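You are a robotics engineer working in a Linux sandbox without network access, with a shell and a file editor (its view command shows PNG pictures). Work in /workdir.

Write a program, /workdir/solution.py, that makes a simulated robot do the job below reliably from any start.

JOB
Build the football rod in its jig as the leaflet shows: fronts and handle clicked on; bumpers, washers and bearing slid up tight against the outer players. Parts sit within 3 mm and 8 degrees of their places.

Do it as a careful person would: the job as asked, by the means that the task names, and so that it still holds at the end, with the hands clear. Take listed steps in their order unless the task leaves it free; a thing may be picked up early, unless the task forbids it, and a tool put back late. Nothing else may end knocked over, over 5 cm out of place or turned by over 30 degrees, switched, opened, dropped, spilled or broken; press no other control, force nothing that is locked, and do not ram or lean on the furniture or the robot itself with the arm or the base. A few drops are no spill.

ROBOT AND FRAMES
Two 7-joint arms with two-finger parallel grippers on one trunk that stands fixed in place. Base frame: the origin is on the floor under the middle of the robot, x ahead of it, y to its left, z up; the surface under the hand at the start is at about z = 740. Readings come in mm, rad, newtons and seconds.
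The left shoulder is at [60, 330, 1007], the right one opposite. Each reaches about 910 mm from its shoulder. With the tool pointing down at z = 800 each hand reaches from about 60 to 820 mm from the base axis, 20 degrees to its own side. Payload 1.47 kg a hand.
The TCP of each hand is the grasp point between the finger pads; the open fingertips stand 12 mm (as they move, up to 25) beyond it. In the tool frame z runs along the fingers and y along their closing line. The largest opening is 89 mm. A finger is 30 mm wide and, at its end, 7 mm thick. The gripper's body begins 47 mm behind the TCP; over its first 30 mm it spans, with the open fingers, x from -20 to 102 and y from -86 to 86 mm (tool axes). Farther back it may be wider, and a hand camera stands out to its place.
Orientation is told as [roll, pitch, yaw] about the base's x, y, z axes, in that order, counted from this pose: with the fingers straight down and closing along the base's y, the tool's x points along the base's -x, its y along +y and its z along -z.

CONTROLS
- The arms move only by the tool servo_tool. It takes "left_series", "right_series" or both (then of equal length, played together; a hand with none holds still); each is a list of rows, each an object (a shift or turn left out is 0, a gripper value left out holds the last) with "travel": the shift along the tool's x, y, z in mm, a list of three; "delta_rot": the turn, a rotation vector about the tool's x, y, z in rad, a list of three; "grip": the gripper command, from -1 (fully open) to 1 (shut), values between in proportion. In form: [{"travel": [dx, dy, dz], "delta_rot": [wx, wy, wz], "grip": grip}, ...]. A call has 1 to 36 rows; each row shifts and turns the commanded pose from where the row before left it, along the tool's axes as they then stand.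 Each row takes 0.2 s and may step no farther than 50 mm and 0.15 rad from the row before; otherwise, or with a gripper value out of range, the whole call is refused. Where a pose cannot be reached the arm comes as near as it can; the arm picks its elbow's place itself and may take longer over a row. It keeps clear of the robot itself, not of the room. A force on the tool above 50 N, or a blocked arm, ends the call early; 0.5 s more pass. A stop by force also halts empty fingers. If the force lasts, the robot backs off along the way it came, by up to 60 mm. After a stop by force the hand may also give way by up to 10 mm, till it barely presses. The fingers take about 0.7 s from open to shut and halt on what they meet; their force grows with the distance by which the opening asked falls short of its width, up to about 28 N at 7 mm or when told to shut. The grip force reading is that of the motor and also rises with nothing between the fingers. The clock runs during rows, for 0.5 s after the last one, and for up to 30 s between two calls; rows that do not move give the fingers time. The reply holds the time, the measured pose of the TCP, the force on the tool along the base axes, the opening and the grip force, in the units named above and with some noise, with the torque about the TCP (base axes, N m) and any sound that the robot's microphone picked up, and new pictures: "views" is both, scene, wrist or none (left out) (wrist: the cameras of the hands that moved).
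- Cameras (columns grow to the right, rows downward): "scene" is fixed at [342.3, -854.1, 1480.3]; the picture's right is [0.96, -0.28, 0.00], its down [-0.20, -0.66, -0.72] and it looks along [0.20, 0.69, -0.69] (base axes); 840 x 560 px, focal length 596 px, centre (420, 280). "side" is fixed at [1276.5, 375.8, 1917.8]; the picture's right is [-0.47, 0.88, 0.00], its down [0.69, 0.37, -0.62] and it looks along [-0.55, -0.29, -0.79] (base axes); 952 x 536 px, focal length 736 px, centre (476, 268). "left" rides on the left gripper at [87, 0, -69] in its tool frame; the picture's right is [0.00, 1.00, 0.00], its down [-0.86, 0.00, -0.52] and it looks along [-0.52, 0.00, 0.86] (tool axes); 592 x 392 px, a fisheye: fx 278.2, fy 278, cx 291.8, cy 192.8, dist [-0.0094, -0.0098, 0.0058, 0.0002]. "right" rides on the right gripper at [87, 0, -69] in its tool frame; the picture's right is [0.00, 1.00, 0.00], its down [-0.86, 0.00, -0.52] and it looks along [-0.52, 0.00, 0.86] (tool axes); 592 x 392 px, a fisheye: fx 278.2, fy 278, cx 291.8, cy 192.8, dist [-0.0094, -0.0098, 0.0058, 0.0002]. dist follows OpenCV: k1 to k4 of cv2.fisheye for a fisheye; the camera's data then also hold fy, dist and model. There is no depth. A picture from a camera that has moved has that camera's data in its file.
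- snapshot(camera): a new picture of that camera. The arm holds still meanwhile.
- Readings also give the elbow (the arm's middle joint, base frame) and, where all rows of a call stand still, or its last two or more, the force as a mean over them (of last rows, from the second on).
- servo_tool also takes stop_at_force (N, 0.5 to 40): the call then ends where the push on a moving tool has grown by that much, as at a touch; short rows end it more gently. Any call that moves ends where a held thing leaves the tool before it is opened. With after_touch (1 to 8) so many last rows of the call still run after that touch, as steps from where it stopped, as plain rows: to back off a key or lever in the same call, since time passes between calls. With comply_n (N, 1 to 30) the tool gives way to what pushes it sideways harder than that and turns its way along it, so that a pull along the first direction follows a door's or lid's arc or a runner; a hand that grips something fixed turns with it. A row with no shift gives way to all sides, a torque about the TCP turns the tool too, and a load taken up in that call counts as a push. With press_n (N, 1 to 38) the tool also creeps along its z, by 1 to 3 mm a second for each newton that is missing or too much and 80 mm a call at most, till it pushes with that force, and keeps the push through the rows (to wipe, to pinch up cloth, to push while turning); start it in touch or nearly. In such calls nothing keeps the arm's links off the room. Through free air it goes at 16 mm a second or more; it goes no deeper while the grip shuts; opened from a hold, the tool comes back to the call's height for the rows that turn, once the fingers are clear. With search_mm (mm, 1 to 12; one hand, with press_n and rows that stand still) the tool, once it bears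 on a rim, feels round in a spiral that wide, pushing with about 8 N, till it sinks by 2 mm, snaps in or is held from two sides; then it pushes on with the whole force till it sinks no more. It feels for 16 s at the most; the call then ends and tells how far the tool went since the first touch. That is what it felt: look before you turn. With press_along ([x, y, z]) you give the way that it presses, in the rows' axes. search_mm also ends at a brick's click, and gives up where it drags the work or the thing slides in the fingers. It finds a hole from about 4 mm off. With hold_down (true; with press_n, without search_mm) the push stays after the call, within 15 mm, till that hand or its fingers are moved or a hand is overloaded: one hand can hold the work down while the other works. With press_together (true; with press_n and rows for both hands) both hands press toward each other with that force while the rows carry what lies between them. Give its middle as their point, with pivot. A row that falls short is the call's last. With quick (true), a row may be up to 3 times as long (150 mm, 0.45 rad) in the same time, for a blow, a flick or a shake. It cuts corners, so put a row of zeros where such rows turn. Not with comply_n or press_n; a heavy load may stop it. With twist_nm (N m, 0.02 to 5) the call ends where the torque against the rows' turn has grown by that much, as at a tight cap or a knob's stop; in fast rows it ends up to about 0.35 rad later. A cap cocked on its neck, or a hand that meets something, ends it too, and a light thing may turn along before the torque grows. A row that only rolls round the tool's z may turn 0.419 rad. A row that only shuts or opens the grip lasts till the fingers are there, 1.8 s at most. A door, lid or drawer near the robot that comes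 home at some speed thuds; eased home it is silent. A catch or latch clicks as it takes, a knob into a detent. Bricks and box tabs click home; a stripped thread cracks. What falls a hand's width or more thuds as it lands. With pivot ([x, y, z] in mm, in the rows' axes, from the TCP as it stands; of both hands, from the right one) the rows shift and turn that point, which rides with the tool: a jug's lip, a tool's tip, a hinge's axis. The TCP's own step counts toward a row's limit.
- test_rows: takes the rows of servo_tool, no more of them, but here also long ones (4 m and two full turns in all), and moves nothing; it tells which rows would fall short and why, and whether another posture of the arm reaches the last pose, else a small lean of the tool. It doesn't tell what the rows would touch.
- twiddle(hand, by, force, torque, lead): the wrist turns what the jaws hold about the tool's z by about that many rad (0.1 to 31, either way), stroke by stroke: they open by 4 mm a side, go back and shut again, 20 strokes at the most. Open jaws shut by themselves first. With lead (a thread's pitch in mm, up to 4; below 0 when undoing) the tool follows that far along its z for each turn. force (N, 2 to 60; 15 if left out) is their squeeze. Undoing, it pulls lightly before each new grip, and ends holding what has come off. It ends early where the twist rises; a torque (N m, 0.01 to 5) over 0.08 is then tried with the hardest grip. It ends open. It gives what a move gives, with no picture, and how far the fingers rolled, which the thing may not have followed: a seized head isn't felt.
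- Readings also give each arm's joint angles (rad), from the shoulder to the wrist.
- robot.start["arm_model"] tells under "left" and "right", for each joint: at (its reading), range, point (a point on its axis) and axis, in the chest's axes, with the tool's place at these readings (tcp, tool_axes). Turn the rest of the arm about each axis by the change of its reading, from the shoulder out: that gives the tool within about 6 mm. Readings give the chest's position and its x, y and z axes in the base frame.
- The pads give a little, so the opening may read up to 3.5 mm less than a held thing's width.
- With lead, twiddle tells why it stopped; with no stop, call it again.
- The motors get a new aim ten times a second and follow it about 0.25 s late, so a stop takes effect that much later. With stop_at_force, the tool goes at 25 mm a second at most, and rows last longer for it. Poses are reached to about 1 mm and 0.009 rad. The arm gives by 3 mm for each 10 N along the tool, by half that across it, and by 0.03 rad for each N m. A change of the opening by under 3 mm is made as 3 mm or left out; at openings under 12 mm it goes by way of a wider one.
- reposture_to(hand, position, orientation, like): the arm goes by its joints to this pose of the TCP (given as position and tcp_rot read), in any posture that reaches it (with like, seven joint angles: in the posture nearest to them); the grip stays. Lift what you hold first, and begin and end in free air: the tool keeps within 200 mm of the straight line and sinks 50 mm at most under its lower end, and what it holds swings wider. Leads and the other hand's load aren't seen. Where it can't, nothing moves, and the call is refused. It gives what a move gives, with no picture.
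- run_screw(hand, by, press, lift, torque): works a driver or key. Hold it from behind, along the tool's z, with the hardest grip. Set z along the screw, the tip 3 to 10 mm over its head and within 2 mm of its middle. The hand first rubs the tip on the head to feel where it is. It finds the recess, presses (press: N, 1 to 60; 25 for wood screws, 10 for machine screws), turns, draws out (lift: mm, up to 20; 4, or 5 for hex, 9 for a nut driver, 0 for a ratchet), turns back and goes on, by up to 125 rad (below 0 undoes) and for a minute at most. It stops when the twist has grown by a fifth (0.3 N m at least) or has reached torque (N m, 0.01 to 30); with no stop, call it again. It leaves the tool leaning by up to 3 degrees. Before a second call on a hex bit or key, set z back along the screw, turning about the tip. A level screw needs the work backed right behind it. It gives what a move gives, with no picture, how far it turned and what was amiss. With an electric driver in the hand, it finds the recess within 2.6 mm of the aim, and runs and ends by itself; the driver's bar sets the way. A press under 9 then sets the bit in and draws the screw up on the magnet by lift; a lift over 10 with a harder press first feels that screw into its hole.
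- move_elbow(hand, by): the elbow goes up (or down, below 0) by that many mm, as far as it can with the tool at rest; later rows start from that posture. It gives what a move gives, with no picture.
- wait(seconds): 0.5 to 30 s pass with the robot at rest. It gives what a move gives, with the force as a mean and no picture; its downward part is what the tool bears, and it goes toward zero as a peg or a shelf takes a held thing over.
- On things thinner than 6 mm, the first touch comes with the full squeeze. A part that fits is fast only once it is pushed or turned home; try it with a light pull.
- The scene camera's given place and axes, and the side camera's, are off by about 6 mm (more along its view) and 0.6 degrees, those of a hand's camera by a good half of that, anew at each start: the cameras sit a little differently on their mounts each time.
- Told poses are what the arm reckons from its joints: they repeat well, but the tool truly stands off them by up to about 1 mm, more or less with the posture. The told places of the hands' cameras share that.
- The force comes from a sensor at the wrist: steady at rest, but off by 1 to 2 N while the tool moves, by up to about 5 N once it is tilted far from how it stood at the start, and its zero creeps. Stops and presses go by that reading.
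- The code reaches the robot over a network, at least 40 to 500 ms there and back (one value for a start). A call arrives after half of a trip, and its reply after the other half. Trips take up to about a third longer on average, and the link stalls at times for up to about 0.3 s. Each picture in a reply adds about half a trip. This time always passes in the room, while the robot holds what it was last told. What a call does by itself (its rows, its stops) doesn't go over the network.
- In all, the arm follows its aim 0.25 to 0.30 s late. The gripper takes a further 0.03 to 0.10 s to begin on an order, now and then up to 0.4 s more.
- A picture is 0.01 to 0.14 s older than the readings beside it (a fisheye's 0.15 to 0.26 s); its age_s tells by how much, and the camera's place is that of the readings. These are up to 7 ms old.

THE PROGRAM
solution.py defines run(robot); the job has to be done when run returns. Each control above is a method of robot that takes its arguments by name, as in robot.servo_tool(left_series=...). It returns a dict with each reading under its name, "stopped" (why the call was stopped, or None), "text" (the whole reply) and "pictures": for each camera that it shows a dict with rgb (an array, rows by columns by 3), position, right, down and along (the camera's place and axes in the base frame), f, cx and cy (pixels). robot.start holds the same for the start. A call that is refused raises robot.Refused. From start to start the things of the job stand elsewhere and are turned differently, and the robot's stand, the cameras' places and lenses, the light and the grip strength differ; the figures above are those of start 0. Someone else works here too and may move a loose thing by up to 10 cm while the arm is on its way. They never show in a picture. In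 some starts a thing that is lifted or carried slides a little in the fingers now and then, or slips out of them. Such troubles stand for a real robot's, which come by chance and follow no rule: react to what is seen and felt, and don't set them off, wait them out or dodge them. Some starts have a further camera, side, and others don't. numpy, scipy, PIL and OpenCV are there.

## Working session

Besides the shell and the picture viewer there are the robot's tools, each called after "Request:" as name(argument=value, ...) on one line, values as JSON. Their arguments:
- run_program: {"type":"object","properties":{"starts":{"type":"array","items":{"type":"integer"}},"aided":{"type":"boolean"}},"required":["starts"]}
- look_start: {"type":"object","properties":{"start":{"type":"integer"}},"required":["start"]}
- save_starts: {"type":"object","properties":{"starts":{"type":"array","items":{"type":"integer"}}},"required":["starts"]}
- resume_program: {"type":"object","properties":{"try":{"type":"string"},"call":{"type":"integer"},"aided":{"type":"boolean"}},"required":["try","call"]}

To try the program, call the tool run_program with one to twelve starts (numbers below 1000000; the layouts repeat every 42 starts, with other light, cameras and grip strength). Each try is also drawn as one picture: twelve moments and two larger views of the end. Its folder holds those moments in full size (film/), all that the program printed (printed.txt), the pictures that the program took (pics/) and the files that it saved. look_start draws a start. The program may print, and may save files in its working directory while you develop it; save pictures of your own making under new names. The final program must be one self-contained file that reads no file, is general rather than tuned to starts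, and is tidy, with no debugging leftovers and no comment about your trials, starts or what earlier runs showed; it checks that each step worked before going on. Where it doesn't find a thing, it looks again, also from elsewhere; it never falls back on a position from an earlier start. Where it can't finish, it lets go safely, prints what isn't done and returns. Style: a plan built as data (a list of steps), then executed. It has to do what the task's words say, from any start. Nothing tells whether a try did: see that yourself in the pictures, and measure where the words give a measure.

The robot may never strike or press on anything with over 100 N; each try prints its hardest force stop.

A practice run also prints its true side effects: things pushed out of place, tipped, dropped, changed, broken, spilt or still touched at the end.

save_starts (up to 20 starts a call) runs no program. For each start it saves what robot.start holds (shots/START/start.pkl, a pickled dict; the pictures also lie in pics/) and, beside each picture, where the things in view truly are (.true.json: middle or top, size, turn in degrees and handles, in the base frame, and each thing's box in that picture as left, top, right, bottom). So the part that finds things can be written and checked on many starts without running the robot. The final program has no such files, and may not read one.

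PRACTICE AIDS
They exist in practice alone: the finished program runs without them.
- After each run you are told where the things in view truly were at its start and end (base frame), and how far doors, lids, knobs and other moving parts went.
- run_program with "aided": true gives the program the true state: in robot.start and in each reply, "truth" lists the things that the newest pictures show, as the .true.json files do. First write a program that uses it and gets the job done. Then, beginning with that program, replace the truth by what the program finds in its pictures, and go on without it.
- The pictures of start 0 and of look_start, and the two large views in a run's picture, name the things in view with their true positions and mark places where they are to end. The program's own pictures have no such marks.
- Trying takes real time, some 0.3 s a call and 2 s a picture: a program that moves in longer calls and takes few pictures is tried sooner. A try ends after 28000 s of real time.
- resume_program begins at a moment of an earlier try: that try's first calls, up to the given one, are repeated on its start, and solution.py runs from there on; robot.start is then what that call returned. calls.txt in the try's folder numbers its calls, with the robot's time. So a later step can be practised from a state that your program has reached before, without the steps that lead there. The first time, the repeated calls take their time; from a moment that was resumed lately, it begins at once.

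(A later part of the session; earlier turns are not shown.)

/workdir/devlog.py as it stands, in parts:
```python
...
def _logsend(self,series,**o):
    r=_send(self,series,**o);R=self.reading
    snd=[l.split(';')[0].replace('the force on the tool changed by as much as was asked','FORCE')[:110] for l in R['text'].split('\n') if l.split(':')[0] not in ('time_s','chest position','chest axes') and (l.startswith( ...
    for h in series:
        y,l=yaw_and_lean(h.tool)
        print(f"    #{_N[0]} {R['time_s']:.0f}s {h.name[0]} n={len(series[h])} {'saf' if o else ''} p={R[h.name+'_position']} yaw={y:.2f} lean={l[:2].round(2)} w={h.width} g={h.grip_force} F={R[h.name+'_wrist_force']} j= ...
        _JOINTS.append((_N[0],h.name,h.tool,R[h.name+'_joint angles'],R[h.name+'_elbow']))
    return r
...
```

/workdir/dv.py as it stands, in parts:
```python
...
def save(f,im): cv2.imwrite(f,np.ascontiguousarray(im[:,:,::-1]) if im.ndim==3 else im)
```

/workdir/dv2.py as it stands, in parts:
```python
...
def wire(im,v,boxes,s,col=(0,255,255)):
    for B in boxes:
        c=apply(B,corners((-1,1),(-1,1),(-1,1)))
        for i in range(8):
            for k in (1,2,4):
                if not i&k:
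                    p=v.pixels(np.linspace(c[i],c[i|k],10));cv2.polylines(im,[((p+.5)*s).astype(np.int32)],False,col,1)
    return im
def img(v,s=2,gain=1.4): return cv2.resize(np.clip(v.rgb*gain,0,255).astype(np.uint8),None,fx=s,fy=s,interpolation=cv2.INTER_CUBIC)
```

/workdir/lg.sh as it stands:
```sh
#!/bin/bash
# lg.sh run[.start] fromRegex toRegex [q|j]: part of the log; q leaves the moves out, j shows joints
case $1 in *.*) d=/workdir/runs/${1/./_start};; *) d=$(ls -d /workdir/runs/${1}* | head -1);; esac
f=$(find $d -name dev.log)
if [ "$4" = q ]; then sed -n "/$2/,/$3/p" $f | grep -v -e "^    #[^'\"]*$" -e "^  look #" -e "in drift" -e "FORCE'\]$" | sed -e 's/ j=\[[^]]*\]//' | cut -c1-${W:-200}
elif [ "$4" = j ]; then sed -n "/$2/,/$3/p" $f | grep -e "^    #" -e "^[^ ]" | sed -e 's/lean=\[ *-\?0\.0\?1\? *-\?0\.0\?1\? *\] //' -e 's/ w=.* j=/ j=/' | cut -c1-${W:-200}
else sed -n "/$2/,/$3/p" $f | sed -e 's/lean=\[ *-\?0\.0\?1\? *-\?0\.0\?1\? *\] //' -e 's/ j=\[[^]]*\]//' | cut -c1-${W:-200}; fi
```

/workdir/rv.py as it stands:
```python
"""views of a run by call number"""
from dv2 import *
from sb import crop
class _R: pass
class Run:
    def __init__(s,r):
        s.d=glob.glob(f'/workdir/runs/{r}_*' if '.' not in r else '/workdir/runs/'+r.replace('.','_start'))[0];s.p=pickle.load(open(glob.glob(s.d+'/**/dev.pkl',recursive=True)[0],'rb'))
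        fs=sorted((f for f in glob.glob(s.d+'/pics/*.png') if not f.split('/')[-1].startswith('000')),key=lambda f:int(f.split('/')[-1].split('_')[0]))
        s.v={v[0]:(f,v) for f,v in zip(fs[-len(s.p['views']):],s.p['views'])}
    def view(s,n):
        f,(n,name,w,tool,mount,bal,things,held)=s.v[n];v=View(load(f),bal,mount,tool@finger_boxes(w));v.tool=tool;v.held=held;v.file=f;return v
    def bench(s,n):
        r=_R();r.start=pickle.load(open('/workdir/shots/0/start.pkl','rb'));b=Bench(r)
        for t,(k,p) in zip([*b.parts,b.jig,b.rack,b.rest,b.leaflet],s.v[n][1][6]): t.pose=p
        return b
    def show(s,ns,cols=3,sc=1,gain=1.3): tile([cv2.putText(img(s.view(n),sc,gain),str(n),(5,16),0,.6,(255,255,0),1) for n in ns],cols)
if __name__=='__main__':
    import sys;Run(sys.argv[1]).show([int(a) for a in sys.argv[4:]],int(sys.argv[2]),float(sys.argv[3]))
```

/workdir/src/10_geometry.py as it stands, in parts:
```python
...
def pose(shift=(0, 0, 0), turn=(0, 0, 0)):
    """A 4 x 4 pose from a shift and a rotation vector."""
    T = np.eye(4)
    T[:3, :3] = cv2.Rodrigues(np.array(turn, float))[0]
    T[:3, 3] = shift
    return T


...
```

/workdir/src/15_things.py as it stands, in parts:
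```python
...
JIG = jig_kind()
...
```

```bash
cd /workdir && W=185 ./lg.sh 019.12 "STEP 16" "STEP 17" | head -70
```

```text
STEP 16 slide the right washer on after call 343 t=648 cpu=50
  plan_grasp: left washer [683. 302.] cost 1.41 tool [ 0. -3. 22.] [ 0. -0.  0.] yaw -1.6 open 38.0
    #344 653s l n=14  p=[692.4 305.4 829.7] yaw=1.61 lean=[-0.01  0.15] w=37.4 g=0.1 F=[-0.7 0.0 -0.1] 
  look #345 left by take/relay w=37.4
  fit washer in refit a=0.57/53 d=[ 1.2 -0.4 -0. ] [-0.   0.   0.3] at [684.2 301.4 764. ] truth [684.0, 302.0, 764.0] yaw -177.0 tilt 90 err [ 0.2 -0.6 -0. ]
    #346 654s l n=1  p=[691.2 304.5 809.3] yaw=1.61 lean=[-0.01  0.15] w=37.4 g=0.0 F=[-0.7 0.3 -0.1] 
    #347 656s l n=3 saf p=[687.4 304.4 786.0] yaw=1.61 lean=[-0.01  0.15] w=37.4 g=0.1 F=[-0.9 -0.1 0.4] 
    #348 657s l n=1  p=[687.3 304.3 786.3] yaw=1.62 lean=[-0.01  0.15] w=31.7 g=27.7 F=[-0.9 -0.1 0.6] 
    #349 665s l n=36  p=[454.7 361.5 798.9] yaw=1.62 lean=[-0.01  0.15] w=31.7 g=28.4 F=[-0.8 0.0 -0.1] 
    #350 674s l n=36  p=[405.8 84.6 798.0] yaw=-0.00 w=31.7 g=28.2 F=[-0.6 0.3 0.6] 
    #351 675s l n=2  p=[406.1 67.3 792.8] yaw=-0.00 w=31.7 g=27.8 F=[-1.1 0.6 0.7] 
    #352 676s l n=1  p=[405.7 67.2 787.1] yaw=-0.00 w=31.7 g=28.1 F=[-0.8 0.7 0.0] 
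    #353 676s l n=1  p=[405.2 68.6 786.1] yaw=-0.00 w=31.7 g=28.1 F=[-1.0 0.0 0.4] 
    #354 678s l n=6 saf p=[406.0 68.3 778.6] yaw=-0.00 w=31.7 g=27.9 F=[-1.0 0.5 0.1] ['stopped in row 6 (left hand): FORCE']
  lower: high 0.3
    #355 680s l n=1  p=[406.0 68.3 778.5] yaw=-0.00 w=40.3 g=0.0 F=[-0.8 0.5 0.2] 
    #356 681s l n=3  p=[405.3 67.7 823.7] yaw=-0.00 w=40.3 g=0.0 F=[-1.1 0.8 0.4] 
    #357 683s l n=4  p=[406.9 67.8 979.9] yaw=-0.00 w=40.3 g=0.2 F=[-0.7 0.0 0.4] 
    #358 swing left p=[404.  68. 979.]
    #359 689s l n=2  p=[404.0 68.4 916.3] yaw=3.14 w=60.5 g=0.2 F=[-0.9 0.4 0.1] 
  look #360 left by look_at/search w=60.5
  scan in search [(0.78, 509.0, 136.0), (0.72, 520.0, -73.0), (0.7, 502.0, 13.0), (0.67, 508.0, -67.0), (0.67, 502.0, 32.0)] 1.0s
    #361 692s l n=4  p=[479.6 135.8 846.0] yaw=3.14 w=60.5 g=0.0 F=[-0.5 0.1 -0.1] 
  look #362 left by look_at/examine w=60.5
    #363 697s l n=15  p=[508.8 165.4 846.4] yaw=1.58 w=60.5 g=0.0 F=[-1.1 0.9 0.7] 
  look #364 left by look_at/examine w=60.5
  examine: False (2s)
    #365 700s l n=3  p=[508.9 164.8 980.0] yaw=1.58 w=60.5 g=0.1 F=[-0.7 0.5 0.0] 
    #366 swing left p=[491. -73. 980.]
    #367 705s l n=4  p=[490.1 -71.7 841.8] yaw=3.14 w=60.5 g=0.1 F=[-0.9 0.1 0.7] 
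  look #368 left by look_at/examine w=60.5
    #369 709s l n=15  p=[520.7 -43.9 843.1] yaw=1.57 w=60.5 g=0.1 F=[-1.1 -0.1 0.4] 
  look #370 left by look_at/examine w=60.5
  examine: washer at [529.5 -47.2 794.6] x[ 1.   -0.02 -0.06] y[-0.06 -0.02 -1.  ] truth [404.0, 64.0, 756.0] yaw 90.0 tilt 90 err [ 125.5 -111.2   38.6] (2s)
  relay: True (6s)
  plan_grasp: right washer [529. -47.] cost 2.74 tool [  0. -26.  -4.] [ 1.3 -0.   0. ] yaw -1.6 open 46.0
    #371 714s l n=4  p=[519.4 -43.6 980.5] yaw=1.57 w=60.5 g=0.1 F=[-0.5 0.3 0.6] 
    #372 swing left p=[328. 481. 979.]
    #373 718s l n=1  p=[331.6 479.5 980.8] yaw=1.57 w=60.5 g=0.0 F=[-0.8 0.1 0.5] 
    #374 swing right p=[619. -21. 981.]
    #375 723s r n=5  p=[541.3 -43.5 862.5] yaw=-2.88 lean=[-0.08  0.32] w=45.7 g=0.1 F=[0.3 0.6 -0.3] 
  look #376 right by take/fetch w=45.7
  fit washer in refit a=0.20/16 d=[ 0.7 -4.6  0. ] [ 0. -0.  0.] at [530.2 -51.8 794.6] truth [404.0, 64.0, 756.0] yaw 90.0 tilt 90 err [ 126.2 -115.8   38.6]
    #377 725s r n=6  p=[531.0 -47.1 914.6] yaw=3.14 w=59.8 g=0.0 F=[0.2 0.5 -0.6] 
  look #378 right by look_at/search w=59.8
  scan in search [(0.79, 523.0, 125.0), (0.79, 633.0, -28.0), (0.77, 514.0, -70.0), (0.72, 615.0, 127.0), (0.65, 676.0, 125.0)] 1.1s
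    #379 729s r n=6  p=[494.3 125.7 846.8] yaw=-3.14 w=59.8 g=0.0 F=[0.6 0.7 -0.2] 
  look #380 right by look_at/examine w=59.8
    #381 733s r n=15  p=[523.2 154.7 846.8] yaw=1.57 w=59.8 g=0.0 F=[0.1 0.1 0.0] 
  look #382 right by look_at/examine w=59.8
  examine: washer at [529.5 140.1 792.7] x[ 1.    0.01 -0.07] y[-0.07 -0.04 -1.  ] truth [404.0, 64.0, 756.0] yaw 90.0 tilt 90 err [125.5  76.1  36.7] (2s)
slide the right washer on: the washer is not where it was
  relay: False (8s)
  rake: False
slide the right washer on: no washer can be taken hold of
  relay: False (8s)
  rake: False
slide the right washer on: no washer can be taken hold of
  relay: False (8s)
  rake: False
slide the right washer on: no washer can be taken hold of
  relay: False (8s)
  rake: False
slide the right washer on: no washer can be taken hold of
  relay: False (8s)
  rake: False
slide the right washer on: no washer can be taken hold of
  relay: False (8s)
  rake: False
slide the right washer on: no washer can be taken hold of
```

```bash
cd /workdir && W=185 ./lg.sh 019.6 "STEP 8" "STEP 9" | head -60
```

```text
STEP 8 lay the right back in its nest after call 80 t=153 cpu=22
  plan_grasp: right back [ 556. -214.] cost 1.07 tool [-26.   0.  27.] [ 0. -0.  0.] yaw 3.1 open 40.0
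    #81 155s r n=4  p=[589.9 35.0 979.0] yaw=0.01 w=43.2 g=0.1 F=[-0.3 0.0 -0.8] 
    #82 swing right p=[ 531. -219.  980.]
    #83 160s r n=5  p=[530.5 -218.5 811.8] yaw=-2.94 w=40.4 g=0.1 F=[-0.2 0.0 0.1] 
  look #84 right by take/fetch w=40.4
  fit back in refit a=0.88/196 d=[0.3 0.1 0.1] [-0.   0.  -0.1] at [ 556.5 -213.6  740. ] truth [557.0, -214.0, 747.0] yaw -78.0 tilt 0 err [-0.5  0.4  0. ]
    #85 162s r n=1  p=[530.3 -218.8 791.3] yaw=-2.94 w=40.4 g=0.1 F=[0.0 -0.1 0.3] 
    #86 162s r n=1  p=[530.8 -218.7 791.2] yaw=-2.94 w=40.4 g=0.1 F=[-0.3 -0.1 0.2] 
    #87 164s r n=4 saf p=[530.3 -218.7 775.5] yaw=-2.94 w=40.4 g=0.0 F=[-0.8 -0.6 0.9] ['stopped in row 4 (right hand): FORCE']
    #88 165s r n=1  p=[529.9 -218.6 819.9] yaw=-2.94 w=40.4 g=0.1 F=[-0.2 -0.2 0.1] 
    #89 166s r n=4  p=[530.2 -213.7 839.8] yaw=-3.14 w=60.4 g=0.1 F=[-0.1 -0.1 0.1] 
  look #90 right by look_at/look_round w=60.4
  fit back in refit a=0.91/168 d=[0.  0.1 0. ] [-0.  0.  0.] at [ 556.5 -213.5  740. ] truth [557.0, -214.0, 747.0] yaw -78.0 tilt 0 err [-0.5  0.5  0. ]
    #91 168s r n=5  p=[657.4 -179.0 863.6] yaw=-3.14 w=60.4 g=0.0 F=[-0.2 -0.5 -0.5] 
  look #92 right by look_at/look_round w=60.4
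  fit handle in refit a=0.63/155 d=[ 0.8 -1.6  0. ] [-0.   0.   0.3] at [ 683.7 -181.1  764. ] truth [684.0, -179.0, 764.0] yaw -179.0 tilt 90 err [-0.3 -2.1  0. ]
lay the right back in its nest: the fingers met something beside the back
  plan_grasp: right back [ 557. -213.] cost 1.53 tool [-26.   0.  27.] [ 0. -0.  0.] yaw 3.1 open 40.0
    #93 171s r n=6  p=[532.0 -218.9 812.3] yaw=-2.94 w=40.4 g=0.0 F=[-0.2 -0.1 0.1] 
  look #94 right by take/fetch w=40.4
  fit back in refit a=0.86/194 d=[-0.1 -0.2 -0. ] [-0.  0. -0.] at [ 556.4 -213.7  740. ] truth [557.0, -214.0, 747.0] yaw -78.0 tilt 0 err [-0.6  0.3  0. ]
    #95 172s r n=1  p=[530.7 -218.8 791.7] yaw=-2.94 w=40.4 g=0.0 F=[-0.5 0.0 0.3] 
    #96 173s r n=1  p=[531.5 -219.0 790.7] yaw=-2.94 w=40.4 g=0.0 F=[-0.3 -0.1 0.0] 
    #97 174s r n=4 saf p=[530.8 -218.7 775.4] yaw=-2.94 w=40.4 g=0.0 F=[-0.9 -1.1 1.0] ['stopped in row 4 (right hand): FORCE']
    #98 175s r n=1  p=[531.1 -219.0 819.5] yaw=-2.94 w=40.4 g=0.0 F=[0.0 -0.4 -0.2] 
    #99 177s r n=4  p=[530.4 -213.3 840.8] yaw=-3.14 w=60.4 g=0.1 F=[-0.2 -0.1 0.0] 
  look #100 right by look_at/look_round w=60.4
  fit back in refit a=0.90/169 d=[ 0.2  0.  -0. ] [-0.   0.   0.1] at [ 556.5 -213.6  740. ] truth [557.0, -214.0, 747.0] yaw -78.0 tilt 0 err [-0.5  0.4 -0. ]
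    #101 179s r n=5  p=[658.7 -180.4 863.5] yaw=3.14 w=60.4 g=0.1 F=[-0.3 -0.2 0.0] 
  look #102 right by look_at/look_round w=60.4
  fit handle in refit a=0.54/153 d=[-0.2 -0.2  0. ] [ 0.   0.  -0.1] at [ 683.4 -181.2  764. ] truth [684.0, -179.0, 764.0] yaw -179.0 tilt 90 err [-0.6 -2.2  0. ]
lay the right back in its nest: the fingers met something beside the back
  plan_grasp: right back [ 557. -214.] cost 1.89 tool [-26.   0.  27.] [ 0. -0.  0.] yaw 3.1 open 40.0
    #103 181s r n=6  p=[531.2 -219.2 812.1] yaw=-2.94 w=40.4 g=0.0 F=[0.1 -0.3 -0.1] 
  look #104 right by take/fetch w=40.4
  fit back in refit a=0.88/194 d=[-0.1  0.1 -0.1] [-0.   0.  -0.1] at [ 556.4 -213.6  739.9] truth [557.0, -214.0, 747.0] yaw -78.0 tilt 0 err [-0.5  0.4 -0.1]
    #105 182s r n=1  p=[531.0 -218.5 791.2] yaw=-2.93 w=40.4 g=0.1 F=[-0.1 -0.2 0.1] 
    #106 184s r n=4 saf p=[531.3 -218.8 775.5] yaw=-2.94 w=40.4 g=0.1 F=[-0.8 -0.9 1.1] ['stopped in row 4 (right hand): FORCE']
    #107 185s r n=1  p=[531.0 -219.3 819.4] yaw=-2.94 w=40.4 g=0.1 F=[-0.3 -0.4 -0.4] 
    #108 186s r n=4  p=[529.8 -213.6 839.9] yaw=-3.14 w=60.4 g=0.0 F=[-0.4 -0.3 0.3] 
  look #109 right by look_at/look_round w=60.4
  fit back in refit a=0.92/170 d=[ 0.1 -0.2 -0. ] [-0.   0.   0.1] at [ 556.5 -213.7  739.9] truth [557.0, -214.0, 747.0] yaw -78.0 tilt 0 err [-0.4  0.3 -0.1]
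    #110 188s r n=5  p=[658.0 -181.3 864.1] yaw=-3.14 w=60.4 g=0.1 F=[-0.2 -0.3 0.2] 
  look #111 right by look_at/look_round w=60.4
  fit handle in refit a=0.67/150 d=[ 0.  -0.9  0. ] [0. 0. 0.] at [ 683.5 -182.1  764. ] truth [684.0, -179.0, 764.0] yaw -179.0 tilt 90 err [-0.5 -3.1  0. ]
lay the right back in its nest: the fingers met something beside the back
  plan_grasp: right back [ 557. -214.] cost 2.14 tool [-28.   0.  31.] [ 0.  -0.5  0. ] yaw 3.1 open 32.0
    #112 191s r n=8  p=[508.7 -223.5 810.4] yaw=-2.94 lean=[ 0.1  -0.49] w=32.4 g=0.0 F=[-0.1 -0.7 0.3] 
  look #113 right by take/fetch w=32.4
  fit back in refit a=0.91/167 d=[-0.2 -0.   0. ] [ 0.  0. -0.] at [ 556.3 -213.7  740. ] truth [557.0, -214.0, 747.0] yaw -78.0 tilt 0 err [-0.7  0.3 -0. ]
    #114 193s r n=1  p=[517.7 -221.7 792.1] yaw=-2.94 lean=[ 0.1  -0.49] w=32.4 g=0.1 F=[-0.3 -0.2 0.3] 
    #115 194s r n=3 saf p=[528.7 -218.9 771.0] yaw=-2.94 lean=[ 0.1  -0.49] w=32.4 g=0.0 F=[-0.3 -0.2 0.5] 
    #116 195s r n=1  p=[528.9 -219.3 771.4] yaw=-2.94 lean=[ 0.1  -0.49] w=26.0 g=28.2 F=[-0.2 -0.2 1.1] 
    #117 199s r n=15  p=[553.2 -149.8 830.6] yaw=3.14 lean=[-0.  -0.5] w=26.0 g=27.6 F=[-0.5 -0.2 0.2] 
  look #118 right by look_at_load/g w=26.0
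  look_at_load: [0.9  0.91 0.91] in tool [10.8 -0.2 41. ] back at [ 582.4 -149.7  799.8] x[ 1. -0.  0.] y[ 0.  1. -0.] truth [583.0, -150.0, 807.0] yaw -90.0 tilt 0 err [-0.6  0.3 -0.2]
  fit jig in drift a=0.95/125 d=[-0.1  0.2  0.1] [-0. -0. -0.] at [581.   35.5 740.2] 
    #119 203s r n=1  p=[552.3 -149.6 825.2] yaw=3.14 lean=[-0.  -0.5] w=26.0 g=27.6 F=[-0.5 -0.3 0.2] 
    #120 205s r n=7 saf p=[552.8 -149.8 813.4] yaw=3.14 lean=[ 0.  -0.5] w=26.0 g=27.6 F=[-1.5 -1.8 4.5] 
```

```bash
cd /workdir && W=185 ./lg.sh 019.6 "STEP 14" "STEP 15" | head -112 | grep -v -e "fit .* in refit" -e look_round
```

```text
STEP 14 slide the right bumper on after call 278 t=454 cpu=40
  plan_grasp: right bumper [681.  41.] cost 2.43 tool [-0.  1. 24.] [ 0.5 -0.   0. ] yaw -1.6 open 36.0
    #279 456s l n=3  p=[558.2 249.5 979.9] yaw=-3.14 w=60.0 g=0.0 F=[0.0 0.4 -0.6] 
    #280 swing left p=[330. 480. 980.]
    #281 460s l n=1  p=[330.4 480.1 980.0] yaw=1.57 w=60.0 g=0.0 F=[0.1 0.5 -0.1] 
    #282 swing right p=[ 696. -108.  980.]
    #283 466s r n=6  p=[691.2 19.8 826.5] yaw=-1.60 lean=[0.5  0.14] w=36.4 g=0.0 F=[0.0 -0.7 0.8] 
  look #284 right by take/fetch w=36.4
    #285 467s r n=1  p=[687.4 30.5 808.2] yaw=-1.59 lean=[0.5  0.14] w=36.0 g=0.1 F=[-0.8 -0.7 0.2] 
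    #286 469s r n=4 saf p=[684.7 41.3 788.6] yaw=-1.60 lean=[0.5  0.14] w=36.0 g=0.1 F=[1.9 -1.6 1.4] 
    #287 470s r n=2  p=[690.1 21.0 826.5] yaw=-1.60 lean=[0.5  0.14] w=36.4 g=0.0 F=[-0.5 -0.6 0.5] 
    #288 474s r n=17  p=[632.1 138.5 855.2] yaw=-3.14 lean=[ 0.19 -0.23] w=60.4 g=0.0 F=[-0.3 -0.1 1.1] 
    #290 477s r n=5  p=[654.3 41.9 861.6] yaw=-3.14 w=60.0 g=0.0 F=[-0.5 -0.6 0.7] 
    #292 478s r n=4  p=[655.4 -9.8 863.5] yaw=-3.14 w=60.0 g=0.0 F=[-0.4 -0.4 0.5] 
    #294 480s r n=3  p=[655.4 -63.7 866.8] yaw=3.14 w=60.4 g=0.1 F=[-0.6 -0.4 0.7] 
slide the right bumper on: the fingers met something beside the bumper
  plan_grasp: right bumper [684.  41.] cost 1.04 tool [ 0. -2. 19.] [-0.2 -0.   0. ] yaw -1.6 open 36.0
    #296 484s r n=14  p=[683.7 34.5 826.1] yaw=1.57 lean=[0.2 0. ] w=36.4 g=0.1 F=[-0.1 0.1 0.4] 
  look #297 right by take/fetch w=36.4
    #298 486s r n=1  p=[680.7 39.1 807.8] yaw=1.58 lean=[0.2  0.01] w=36.0 g=0.1 F=[0.0 -0.8 1.7] ['stops so far: 1, the hardest at 50 N', 'stopped in row 1 (right hand): the force on t
    #299 487s r n=3 saf p=[681.1 39.3 807.7] yaw=1.58 lean=[0.2  0.01] w=36.4 g=0.8 F=[-0.7 -0.7 1.2] ['stops so far: 1, the hardest at 50 N', 'stopped in row 2 (right hand): FORCE']
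    #300 487s r n=1  p=[680.2 29.5 848.9] yaw=1.58 lean=[0.2  0.01] w=36.0 g=0.0 F=[-0.6 -0.6 -1.1] ['stops so far: 1, the hardest at 50 N']
    #301 491s r n=15  p=[633.1 140.4 856.2] yaw=3.14 lean=[ 0.18 -0.24] w=60.4 g=0.1 F=[-0.4 -0.6 0.7] ['stops so far: 1, the hardest at 50 N']
    #303 493s r n=5  p=[655.8 43.1 863.5] yaw=-3.14 w=60.4 g=0.1 F=[-0.3 -0.4 0.8] ['stops so far: 1, the hardest at 50 N']
    #305 495s r n=4  p=[657.4 -8.9 864.4] yaw=-3.14 w=60.4 g=0.1 F=[-0.4 -0.5 0.6] ['stops so far: 1, the hardest at 50 N']
    #307 497s r n=3  p=[657.2 -64.9 867.5] yaw=-3.14 w=60.4 g=0.0 F=[-0.4 -0.5 0.5] ['stops so far: 1, the hardest at 50 N']
slide the right bumper on: the fingers met something beside the bumper
  plan_grasp: right bumper [681.  42.] cost 2.62 tool [-0. -4. 24.] [ 0.7 -0.   0. ] yaw -1.6 open 36.0
    #309 502s r n=17  p=[691.4 8.4 821.9] yaw=-1.62 lean=[0.7  0.14] w=36.4 g=0.2 F=[-0.5 -0.5 0.3] ['stops so far: 1, the hardest at 50 N']
  look #310 right by take/fetch w=36.4
    #311 504s r n=1  p=[687.8 21.6 804.2] yaw=-1.61 lean=[0.7  0.14] w=36.4 g=0.1 F=[-0.6 -0.5 0.8] ['stops so far: 1, the hardest at 50 N']
    #312 506s r n=4 saf p=[685.0 37.0 786.9] yaw=-1.61 lean=[0.7  0.14] w=36.0 g=0.0 F=[0.7 -1.1 1.1] ['stops so far: 1, the hardest at 50 N']
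    #313 507s r n=1  p=[684.9 37.0 786.8] yaw=-1.61 lean=[0.7  0.14] w=28.8 g=4.5 F=[-0.3 -0.5 0.7] ['stops so far: 1, the hardest at 50 N']
    #314 515s r n=36  p=[737.6 -297.2 797.2] yaw=-1.57 lean=[0.7  0.01] w=28.8 g=3.8 F=[-0.3 -0.5 0.3] ['stops so far: 1, the hardest at 50 N']
    #315 520s r n=25  p=[594.8 -484.1 818.7] yaw=-1.57 lean=[0.7  0.01] w=28.8 g=4.5 F=[-0.4 -0.6 0.5] ['stops so far: 1, the hardest at 50 N']
  look #316 right by look_at_load/g w=28.8
  look_at_load: [0.77 0.9  0.94] in tool [-15.6  -0.2  24. ] bumper at [ 594.5 -480.6  790.3] x[ 1.  0. -0.] y[-0.  1.  0.] truth [595.0, -480.0, 794.0] yaw 0.0 tilt 90 err [-0.5 -0.6 -
  fit rod in fit_rod a=0.89/144 d=[-1.1 -0.2 -0.1] [-0.   0.   0.1] at [595.5 -75.4 796. ] truth [596.0, -76.0, 796.0] yaw -180.0 tilt 90 err [-0.5  0.6 -0. ]
    #317 523s r n=1  p=[596.0 -465.5 823.5] yaw=-1.57 lean=[0.7  0.01] w=28.8 g=4.3 F=[-0.3 -0.5 0.5] ['stops so far: 1, the hardest at 50 N']
    #318 524s r n=1  p=[597.2 -465.9 824.4] yaw=-1.57 lean=[0.7  0.01] w=28.8 g=4.4 F=[-0.3 -0.5 0.5] ['stops so far: 1, the hardest at 50 N']
    #319 525s r n=1  p=[595.7 -465.4 824.0] yaw=-1.57 lean=[0.7  0.01] w=28.8 g=4.6 F=[-0.3 -0.8 0.4] ['stops so far: 1, the hardest at 50 N']
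    #320 525s r n=1  p=[595.7 -465.3 824.0] yaw=-1.57 lean=[0.7  0.01] w=28.8 g=4.9 F=[-0.4 -0.5 0.2] ['stops so far: 1, the hardest at 50 N']
    #321 527s r n=7 saf p=[596.6 -458.3 824.4] yaw=-1.57 lean=[0.7 0. ] w=28.4 g=3.6 F=[-0.6 -0.4 0.5] ['stops so far: 1, the hardest at 50 N', 'stopped in row 7 (right hand): FORCE']
    #322 528s r n=2  p=[596.2 -474.2 824.3] yaw=-1.57 lean=[ 0.7 -0. ] w=28.4 g=3.7 F=[-0.3 -0.4 0.5] ['stops so far: 1, the hardest at 50 N']
    #323 530s r n=4  p=[595.1 -484.2 823.8] yaw=-1.57 lean=[0.7 0. ] w=28.4 g=3.5 F=[-0.5 -0.3 0.5] ['stops so far: 1, the hardest at 50 N']
  look #324 right by look_at_load/g w=28.4
  look_at_load: [0.61 0.7  1.  ] in tool [-13.4  -0.3  21.4] bumper at [ 594.7 -480.8  798.8] x[ 1. -0. -0.] y[ 0.    0.94 -0.34] truth [595.0, -481.0, 799.0] yaw -50.0 tilt 70 err [-0.
  fit rod in fit_rod a=0.87/141 d=[ 1.4  2.2 -0.1] [-0.  0.  0.] at [595.8 -73.  796. ] truth [596.0, -74.0, 796.0] yaw -180.0 tilt 90 err [-0.2  1.  -0. ]
    #325 533s r n=3  p=[596.7 -471.5 817.0] yaw=-1.56 lean=[1.04 0.01] w=28.4 g=3.3 F=[-0.5 -0.6 0.1] ['stops so far: 1, the hardest at 50 N']
    #326 534s r n=1  p=[596.6 -471.5 815.7] yaw=-1.56 lean=[1.04 0.01] w=28.4 g=3.3 F=[-0.5 -0.6 0.5] ['stops so far: 1, the hardest at 50 N']
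    #327 534s r n=1  p=[596.8 -471.3 817.0] yaw=-1.56 lean=[1.04 0.01] w=28.4 g=3.3 F=[-0.5 -0.5 0.4] ['stops so far: 1, the hardest at 50 N']
    #328 535s r n=1  p=[596.8 -471.3 816.8] yaw=-1.56 lean=[1.04 0.01] w=28.4 g=3.4 F=[-0.5 -0.6 0.5] ['stops so far: 1, the hardest at 50 N']
    #329 537s r n=7 saf p=[596.0 -464.3 816.8] yaw=-1.56 lean=[1.04 0.  ] w=28.4 g=3.6 F=[-0.2 -0.9 0.0] ['stops so far: 1, the hardest at 50 N', 'stopped in row 7 (right hand): FORCE']
    #330 538s r n=2  p=[596.4 -479.3 815.6] yaw=-1.56 lean=[1.04 0.01] w=28.4 g=3.7 F=[-0.5 -0.3 0.2] ['stops so far: 1, the hardest at 50 N']
    #331 540s r n=6  p=[594.9 -490.9 817.9] yaw=-1.56 lean=[1.05 0.  ] w=28.4 g=3.6 F=[-0.6 -0.6 0.3] ['stops so far: 1, the hardest at 50 N']
  look #332 right by look_at_load/g w=28.4
  look_at_load: [0.95 0.98 0.98] in tool [-14.4  -0.4  21.3] bumper at [ 594.6 -479.6  794.8] x[1. 0. 0.] y[-0.  1.  0.] truth [595.0, -480.0, 796.0] yaw 5.0 tilt 91 err [-0.4  0.4 -1.2
  fit rod in fit_rod a=0.94/156 d=[ 2.8  1.  -0.1] [-0.  -0.   0.1] at [594.6 -74.2 796. ] truth [596.0, -74.0, 796.0] yaw 180.0 tilt 90 err [-1.4 -0.2 -0. ]
    #333 543s r n=1  p=[595.0 -472.2 820.4] yaw=-1.56 lean=[1.05 0.  ] w=28.4 g=3.4 F=[-0.6 -0.9 0.4] ['stops so far: 1, the hardest at 50 N']
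    #334 544s r n=1  p=[595.3 -472.1 820.7] yaw=-1.56 lean=[1.05 0.  ] w=28.4 g=3.9 F=[-0.4 -0.7 0.6] ['stops so far: 1, the hardest at 50 N']
    #335 546s r n=7 saf p=[596.0 -461.6 821.7] yaw=-1.56 lean=[1.04 0.  ] w=28.4 g=3.6 F=[-0.4 -1.2 0.4] ['stops so far: 1, the hardest at 50 N', 'stopped in row 7 (right hand): FORCE']
    #336 547s r n=2  p=[594.9 -459.9 820.2] yaw=-1.56 lean=[1.04 0.  ] w=28.8 g=4.0 F=[-0.6 -1.9 -0.1] ['stops so far: 1, the hardest at 50 N']
    #337 548s r n=3 saf p=[595.0 -459.5 820.6] yaw=-1.57 lean=[ 1.03 -0.  ] w=28.8 g=4.5 F=[-0.4 -6.8 -1.0] ['stops so far: 1, the hardest at 50 N']
    #338 550s r n=2  p=[595.6 -458.4 820.6] yaw=-1.57 lean=[1.04 0.  ] w=28.8 g=7.5 F=[-0.6 -9.3 0.4] ['stops so far: 1, the hardest at 50 N']
    #339 551s r n=2  p=[595.3 -456.8 820.7] yaw=-1.57 lean=[1.04 0.  ] w=28.8 g=8.4 F=[-0.3 -10.2 -0.3] ['stops so far: 1, the hardest at 50 N']
    #340 552s r n=3 saf p=[595.6 -453.1 820.9] yaw=-1.57 lean=[1.05 0.  ] w=28.8 g=8.0 F=[-0.1 -10.1 0.3] ['stops so far: 1, the hardest at 50 N']
    #341 554s r n=5 saf p=[595.8 -434.7 821.1] yaw=-1.55 lean=[1.05 0.01] w=26.0 g=0.1 F=[-0.4 -0.6 0.6] ['stops so far: 1, the hardest at 50 N', 'stopped in row 5 (right hand): the hel
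    #342 555s r n=1  p=[595.7 -435.1 821.0] yaw=-1.55 lean=[1.05 0.01] w=34.8 g=0.0 F=[-0.4 -0.6 0.6] ['stops so far: 1, the hardest at 50 N']
    #343 556s r n=3  p=[595.9 -474.4 842.6] yaw=-1.55 lean=[1.05 0.01] w=34.8 g=0.2 F=[-0.3 -0.7 0.6] ['stops so far: 1, the hardest at 50 N']
    #344 560s r n=19  p=[558.7 -425.3 868.8] yaw=3.14 w=60.0 g=0.1 F=[-0.3 -0.8 0.8] ['stops so far: 1, the hardest at 50 N']
  look #345 right by look_at/gap_of w=60.0
  fit jig in drift a=0.72/19 d=[-0.1  0.2  0.1] [-0.  0. -0.] at [581.   35.5 740.1] 
    #346 563s r n=2  p=[595.8 -424.6 915.1] yaw=-3.14 w=60.0 g=0.1 F=[-0.1 -0.5 0.5] ['stops so far: 1, the hardest at 50 N']
  look #347 right by look_at/search w=60.0
  scan in search [(0.66, 569.0, -458.0), (0.51, 572.0, -462.0), (0.35, 562.0, -605.0), (0.35, 485.0, -605.0), (0.35, 557.0, -605.0)] 0.7s
    #348 565s r n=3  p=[539.6 -458.0 845.5] yaw=-3.14 w=60.0 g=0.2 F=[-0.3 -0.4 1.3] ['stops so far: 1, the hardest at 50 N']
  look #349 right by look_at/examine w=60.0
    #350 569s r n=15  p=[569.1 -428.1 845.0] yaw=1.57 w=60.0 g=0.1 F=[-0.1 -0.5 0.8] ['stops so far: 1, the hardest at 50 N']
  look #351 right by look_at/examine w=60.0
  examine: False
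    #352 572s r n=3  p=[594.6 -425.7 916.2] yaw=1.57 w=60.0 g=0.1 F=[-0.3 -0.6 0.7] ['stops so far: 1, the hardest at 50 N']
  look #353 right by look_at/search w=60.0
  scan in search [(0.66, 596.0, -429.0), (0.3, 595.0, -372.0), (0.28, 685.0, -261.0), (0.22, 682.0, -318.0), (0.19, 511.0, -318.0)] 0.7s
    #354 576s r n=14  p=[567.9 -428.4 843.8] yaw=-3.14 w=60.0 g=0.1 F=[-0.4 -0.3 0.8] ['stops so far: 1, the hardest at 50 N']
  look #355 right by look_at/examine w=60.0
    #356 580s r n=15  p=[596.2 -399.9 842.1] yaw=1.57 w=60.0 g=0.1 F=[-0.3 -0.5 0.4] ['stops so far: 1, the hardest at 50 N']
  look #357 right by look_at/examine w=60.0
  examine: False
    #358 582s r n=4  p=[519.3 -481.2 915.1] yaw=1.57 w=60.0 g=0.0 F=[-0.2 -0.1 0.4] ['stops so far: 1, the hardest at 50 N']
  look #359 right by look_at/search w=60.0
  scan in search [(0.68, 613.0, -418.0), (0.58, 372.0, -626.0), (0.35, 607.0, -446.0), (0.34, 628.0, -420.0), (0.32, 430.0, -312.0)] 0.7s
    #360 585s r n=2  p=[519.5 -481.5 979.9] yaw=1.57 w=60.0 g=0.1 F=[-0.2 -0.3 0.1] ['stops so far: 1, the hardest at 50 N']
    #361 swing right p=[ 343. -626.  980.]
```

```bash
cd /workdir && grep -e "#298 " -e "#299 " runs/019_start6/dev.log | cut -c150-420; grep -n -e "^29[789]" runs/019_start6/calls.txt | cut -c1-300; W=185 ./lg.sh 019.6 "STEP 14" "STEP 15" | grep "fit bumper in refit" | head -8; python - <<'EOF'
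from rv import *
R=Run('019.6');v=R.view(297);b=R.bench(297)
im=img(v,1.6,1.5);wire(im,v,[B for B in b.jig.pose@JIG.boxes if abs(B[1,3]-36)<30],1.6);save('tmp/a.png',im)
EOF
```

```text
 the hardest at 50 N', 'stopped in row 1 (right hand): the force on the tool passed its limit at 50 N (the readings are from after the']
: 1, the hardest at 50 N', 'stopped in row 2 (right hand): FORCE']
297:297 484.4 s snapshot
298:298 485.5 s servo_tool
299:299 486.6 s servo_tool
  fit bumper in refit a=0.79/56 d=[-0.2  0.8 -0. ] [-0.  -0.   0.2] at [680.7  41.3 763. ] truth [682.0, 41.0, 763.0] yaw -180.0 tilt 90 err [-1.3  0.3 -0. ]
  fit bumper in refit a=0.58/64 d=[ 3.1  0.1 -0. ] [ 0.   0.  -0.7] at [683.8  41.4 763. ] truth [682.0, 41.0, 763.0] yaw -180.0 tilt 90 err [ 1.8  0.4 -0. ]
  fit bumper in refit a=0.84/57 d=[-2.3  2.1  0. ] [0.  0.  0.6] at [681.4  43.5 763. ] truth [682.0, 41.0, 763.0] yaw -180.0 tilt 90 err [-0.6  2.5  0. ]
  fit bumper in refit a=0.76/63 d=[-0.2 -1.9  0. ] [ 0.  -0.   0.2] at [681.2  41.6 763. ] truth [682.0, 41.0, 763.0] yaw -180.0 tilt 90 err [-0.8  0.6  0. ]
  fit bumper in refit a=0.76/62 d=[-0.1 -0.5 -0. ] [ 0.  -0.   0.4] at [681.1  41.2 763. ] truth [682.0, 41.0, 763.0] yaw -180.0 tilt 90 err [-0.9  0.2  0. ]
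```

View /workdir/tmp/a.png

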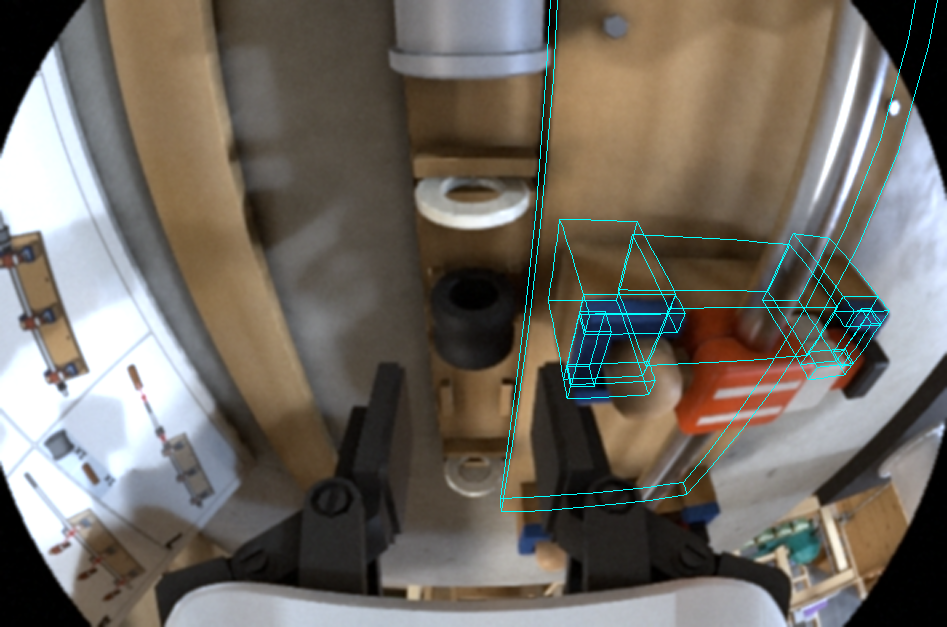

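```bash
cd /workdir && sed -i "s/'chest position','chest axes')/'chest position','chest axes','stops so far')/" devlog.py; W=170 ./lg.sh 019.2 "STEP 14" "STEP 15" | grep -v -e "scan in" -e swing -e "^  look #" -e "in drift" | head -75
```

```text
STEP 14 slide the right bumper on after call 273 t=496 cpu=52
  plan_grasp: right bumper [652. 182.] cost 1.73 tool [-0. -2. 21.] [ 0.7 -0.   0. ] yaw -1.6 open 44.0
    #274 498s l n=3  p=[512.5 300.3 979.6] yaw=3.14 w=60.0 g=0.1 F=[0.2 -0.3 -0.1] 
    #276 502s l n=1  p=[330.7 480.8 980.1] yaw=1.57 w=60.0 g=0.0 F=[-0.1 -0.5 0.1] 
    #278 509s r n=8  p=[650.2 151.4 818.6] yaw=-1.61 lean=[ 0.7  -0.03] w=44.1 g=0.0 F=[-0.4 0.1 0.3] 
  fit bumper in refit a=0.88/57 d=[-0.7  2.   0. ] [0.  0.  0.5] at [651.5 184.3 763. ] truth [653.0, 184.0, 763.0] yaw 178.0 tilt 90 err [-1.5  0.3  0. ]
    #280 511s r n=1  p=[649.8 166.4 802.5] yaw=-1.61 lean=[ 0.7  -0.02] w=44.1 g=0.0 F=[-0.4 0.2 -0.3] 
    #281 512s r n=1  p=[651.4 167.1 802.9] yaw=-1.61 lean=[ 0.7  -0.02] w=44.1 g=0.1 F=[-0.4 0.3 0.0] 
    #282 513s r n=1  p=[651.3 167.1 802.8] yaw=-1.61 lean=[ 0.7  -0.02] w=44.1 g=0.1 F=[-0.4 0.2 0.2] 
    #283 514s r n=3 saf p=[650.9 182.3 784.3] yaw=-1.61 lean=[ 0.7  -0.02] w=44.1 g=0.0 F=[-0.4 0.0 0.2] 
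    #284 516s r n=1  p=[651.0 182.2 784.6] yaw=-1.61 lean=[ 0.7  -0.02] w=29.3 g=4.8 F=[-0.3 0.0 0.4] 
    #285 524s r n=36  p=[650.0 -170.2 795.4] yaw=-1.58 lean=[ 0.7  -0.01] w=29.3 g=4.5 F=[-0.6 0.2 -0.1] 
    #286 531s r n=33  p=[542.2 -433.2 817.6] yaw=-1.58 lean=[ 0.7  -0.01] w=29.3 g=4.7 F=[-0.1 -0.1 0.2] 
  look_at_load: [0.62 0.81 0.94] in tool [-14.4  -0.4  19.2] bumper at [ 541.8 -431.7  793.7] x[ 1.   -0.01 -0.  ] y[0.01 1.   0.  ] truth [543.0, -431.0, 796.0] yaw -179
  fit rod in fit_rod a=0.99/145 d=[ 3.   0.1 -0.1] [-0.  -0.   0.1] at [548.3 -25.4 796.2] truth [546.0, -26.0, 796.0] yaw 0.0 tilt 90 err [2.3 0.6 0.2]
    #288 534s r n=1  p=[545.7 -413.4 819.4] yaw=-1.58 lean=[ 0.7  -0.01] w=29.3 g=4.3 F=[-0.1 0.1 0.0] 
    #289 535s r n=1  p=[545.7 -413.7 819.4] yaw=-1.58 lean=[ 0.7  -0.01] w=29.3 g=4.3 F=[-0.2 0.1 0.1] 
    #290 536s r n=1  p=[544.5 -414.3 820.4] yaw=-1.58 lean=[ 0.7  -0.01] w=29.3 g=3.9 F=[0.1 0.1 -0.2] 
    #291 537s r n=1  p=[545.7 -413.6 820.3] yaw=-1.58 lean=[ 0.7  -0.01] w=29.3 g=4.6 F=[-0.1 0.4 -0.2] 
    #292 539s r n=7 saf p=[545.1 -403.1 820.0] yaw=-1.58 lean=[ 0.7  -0.01] w=29.6 g=6.3 F=[0.0 -0.9 -0.1] ['stopped in row 7 (right hand): FORCE']
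    #293 540s r n=2  p=[545.1 -403.1 820.0] yaw=-1.58 lean=[ 0.7 -0. ] w=29.6 g=8.0 F=[0.0 -3.9 -0.9] 
    #294 542s r n=2  p=[545.4 -402.9 820.0] yaw=-1.58 lean=[ 0.7 -0. ] w=29.6 g=8.2 F=[-0.3 -6.2 -1.0] 
    #295 543s r n=2  p=[545.1 -399.7 820.5] yaw=-1.58 lean=[ 0.7  -0.01] w=29.3 g=7.1 F=[-0.7 -6.8 -0.2] 
    #296 544s r n=4 saf p=[545.2 -396.7 821.1] yaw=-1.58 lean=[ 0.7  -0.01] w=29.3 g=6.8 F=[-0.1 -0.2 0.0] ['stopped in row 4 (right hand): FORCE']
    #297 546s r n=4 saf p=[545.3 -394.7 820.8] yaw=-1.57 lean=[ 0.71 -0.01] w=29.3 g=6.5 F=[-0.4 -0.7 0.9] ['stopped in row 4 (right hand): FORCE']
    #298 548s r n=3 saf p=[545.0 -394.5 820.9] yaw=-1.58 lean=[ 0.7  -0.01] w=29.3 g=5.8 F=[0.2 -6.0 1.2] 
    #299 549s r n=2  p=[545.4 -394.3 821.0] yaw=-1.58 lean=[ 0.7 -0. ] w=29.3 g=6.6 F=[-0.4 -8.8 0.9] 
    #300 550s r n=2  p=[545.8 -391.6 820.8] yaw=-1.58 lean=[ 0.69 -0.01] w=28.7 g=6.1 F=[-0.4 -9.1 0.6] 
    #301 552s r n=4 saf p=[544.6 -377.4 819.3] yaw=-1.57 lean=[ 0.71 -0.  ] w=26.4 g=0.1 F=[-0.1 0.3 0.2] ['stopped in row 4 (right hand): the held thing left the tool']
    #302 553s r n=1  p=[544.6 -377.5 819.2] yaw=-1.57 lean=[ 0.71 -0.  ] w=35.1 g=0.0 F=[-0.2 0.2 0.0] 
    #303 554s r n=3  p=[544.3 -407.2 853.0] yaw=-1.57 lean=[ 0.71 -0.  ] w=35.1 g=0.1 F=[0.1 0.2 0.2] 
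    #304 558s r n=17  p=[506.1 -375.6 868.1] yaw=3.14 w=60.3 g=0.1 F=[-0.3 -1.0 -0.6] 
    #306 561s r n=2  p=[543.6 -376.4 915.5] yaw=-3.14 w=60.3 g=0.0 F=[0.0 -0.7 -0.1] 
    #308 564s r n=3  p=[492.0 -389.7 845.4] yaw=3.14 w=60.3 g=0.1 F=[-0.3 -0.2 -0.3] 
    #310 568s r n=15  p=[521.4 -360.0 845.8] yaw=1.57 w=60.3 g=0.2 F=[-0.2 -0.1 -0.4] 
  examine: bumper at [ 518.4 -389.2  752.3] x[-0.87  0.5   0.02] y[-0.5  -0.87  0.02] truth [521.0, -390.0, 755.0] yaw 62.0 tilt 90 err [-2.6  0.8 -2.7]
slide the right bumper on: the bumper is not on the rod
  plan_grasp: right bumper [ 518. -389.] cost 0.83 tool [  0. -13.  15.] [ 0.2 -0.   0. ] yaw -1.6 open 44.0
    #312 575s r n=24  p=[508.1 -407.6 811.8] yaw=-2.09 lean=[ 0.16 -0.1 ] w=44.4 g=0.1 F=[0.0 0.1 0.1] 
  fit bumper in refit a=0.46/54 d=[ 1.7 -0.5  0. ] [-0.  0. -1.] at [ 520.1 -389.6  752.3] truth [521.0, -390.0, 755.0] yaw 62.0 tilt 90 err [-0.9  0.4 -2.7]
    #314 576s r n=1  p=[511.0 -404.7 791.8] yaw=-2.11 lean=[ 0.16 -0.09] w=44.4 g=0.1 F=[-0.1 -0.4 0.2] 
    #315 578s r n=4 saf p=[513.6 -401.3 768.1] yaw=-2.11 lean=[ 0.16 -0.09] w=44.4 g=0.1 F=[0.0 -0.3 0.1] 
    #316 579s r n=1  p=[513.4 -401.4 768.0] yaw=-2.11 lean=[ 0.16 -0.09] w=27.3 g=0.0 F=[0.1 -0.2 -0.1] 
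    #317 585s r n=25  p=[541.9 -443.8 811.4] yaw=-1.58 lean=[ 0.19 -0.  ] w=27.3 g=0.0 F=[0.0 0.0 -0.2] 
    #319 594s r n=15  p=[543.7 -430.2 915.9] yaw=3.14 w=60.3 g=0.2 F=[0.2 -0.1 0.2] 
    #321 597s r n=4  p=[476.6 -380.3 845.5] yaw=3.14 w=60.3 g=0.1 F=[-0.2 -0.2 -0.2] 
    #323 602s r n=15  p=[506.5 -351.9 846.1] yaw=1.57 w=60.3 g=0.0 F=[-0.1 0.0 -0.5] 
  examine: bumper at [ 502.6 -382.4  754.8] x[ 0.53  0.85 -0.04] y[-0.85  0.53 -0.  ] truth [504.0, -383.0, 754.0] yaw 59.0 tilt 90 err [-1.4  0.6  0.8]
slide the right bumper on: the bumper slipped out of the fingers
  plan_grasp: right bumper [ 503. -382.] cost 0.36 tool [ 0. -9. 16.] [ 0.2 -0.   0. ] yaw -1.6 open 44.0
    #325 606s r n=11  p=[486.8 -373.2 815.5] yaw=2.59 lean=[-0.1  -0.17] w=44.4 g=0.0 F=[0.1 -0.3 -0.5] 
  fit bumper in refit a=1.00/74 d=[0.1 0.1 0. ] [-0.  -0.  -0.3] at [ 502.8 -382.3  754.8] truth [504.0, -383.0, 754.0] yaw 59.0 tilt 90 err [-1.2  0.7  0.8]
    #327 607s r n=1  p=[490.6 -374.8 794.4] yaw=2.58 lean=[-0.1  -0.17] w=44.4 g=0.2 F=[0.2 -0.4 0.1] 
    #328 609s r n=3 saf p=[494.9 -377.2 771.0] yaw=2.58 lean=[-0.11 -0.17] w=44.4 g=0.0 F=[-0.1 -0.9 -0.1] 
    #329 611s r n=1  p=[494.9 -377.3 770.8] yaw=2.58 lean=[-0.11 -0.17] w=28.1 g=3.6 F=[0.2 -0.4 0.0] 
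    #330 612s r n=35  p=[490.3 -378.0 826.1] yaw=2.58 lean=[-0.1  -0.17] w=26.7 g=0.0 F=[0.0 -0.3 0.0] ['stopped in row 5 (right hand): the held thing left the tool']
    #331 614s r n=7  p=[500.1 -383.1 915.1] yaw=-3.14 w=59.7 g=0.0 F=[-0.1 -0.2 -0.7] 
    #333 617s r n=3  p=[502.1 -397.7 846.0] yaw=-3.14 w=59.7 g=0.0 F=[-0.8 -0.4 -0.3] 
    #335 622s r n=15  p=[531.7 -369.0 845.9] yaw=1.57 w=59.7 g=0.1 F=[-0.4 0.0 0.2] 
  examine: bumper at [ 529.5 -397.7  752.4] x[ 1.    0.02 -0.  ] y[-0. -0. -1.] truth [530.0, -398.0, 752.0] yaw 103.0 tilt 180 err [-0.5  0.3  0.4]
slide the right bumper on: the bumper slipped out of the fingers
  plan_grasp: right bumper [ 529. -398.] cost 1.20 tool [  0. -20.   3.] [ 0.9 -0.   0. ] yaw -1.6 open 44.0
    #337 627s r n=17  p=[499.9 -406.2 808.3] yaw=0.26 lean=[ 0.18 -0.65] w=43.5 g=0.0 F=[0.7 -0.9 0.6] 
  fit bumper in refit a=1.00/78 d=[0.  0.3 0.1] [ 0.  -0.  -0.3] at [ 529.5 -397.5  752.5] truth [530.0, -398.0, 752.0] yaw 103.0 tilt 180 err [-0.5  0.5  0.5]
    #339 629s r n=1  p=[511.7 -401.6 790.8] yaw=0.26 lean=[ 0.17 -0.65] w=43.5 g=0.1 F=[1.1 -0.7 1.0] 
    #340 630s r n=1  p=[511.7 -402.9 792.0] yaw=0.26 lean=[ 0.17 -0.65] w=43.5 g=0.0 F=[0.8 -1.0 0.6] 
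    #341 630s r n=1  p=[511.8 -401.6 791.1] yaw=0.26 lean=[ 0.17 -0.65] w=43.5 g=0.1 F=[0.7 -0.8 0.8] 
    #342 632s r n=3 saf p=[526.7 -398.5 772.4] yaw=0.26 lean=[ 0.17 -0.65] w=43.5 g=0.0 F=[0.6 -0.7 1.0] 
    #343 633s r n=1  p=[526.2 -397.6 772.4] yaw=0.26 lean=[ 0.17 -0.65] w=28.7 g=5.3 F=[0.6 -0.9 0.8] 
    #344 641s r n=36  p=[529.2 -470.0 796.2] yaw=2.83 lean=[ 0.59 -0.29] w=28.7 g=4.7 F=[0.2 0.2 0.3] 
    #345 646s r n=20  p=[541.4 -449.8 799.8] yaw=-1.58 lean=[ 0.91 -0.01] w=28.7 g=5.7 F=[0.2 0.2 -0.2] 
  look_at_load: [0.96 0.96 0.97] in tool [ 8.8 -0.6 17.6] bumper at [ 541.1 -430.5  795.9] x[ 1.   -0.01  0.01] y[0.01 1.   0.  ] truth [542.0, -431.0, 795.0] yaw -1.0 ti
  fit rod in fit_rod a=0.96/132 d=[ 0.6  1.6 -0. ] [-0.  -0.   0.1] at [548.3 -24.  796.3] truth [546.0, -24.0, 796.0] yaw 0.0 tilt 90 err [2.3 0.  0.3]
    #347 650s r n=1  p=[544.9 -430.4 800.5] yaw=-1.59 lean=[ 0.9  -0.01] w=28.7 g=5.2 F=[-0.2 0.3 -0.3] 
    #348 651s r n=1  p=[544.9 -430.3 800.5] yaw=-1.59 lean=[ 0.9  -0.01] w=28.7 g=5.0 F=[-0.2 0.5 -0.5] 
```

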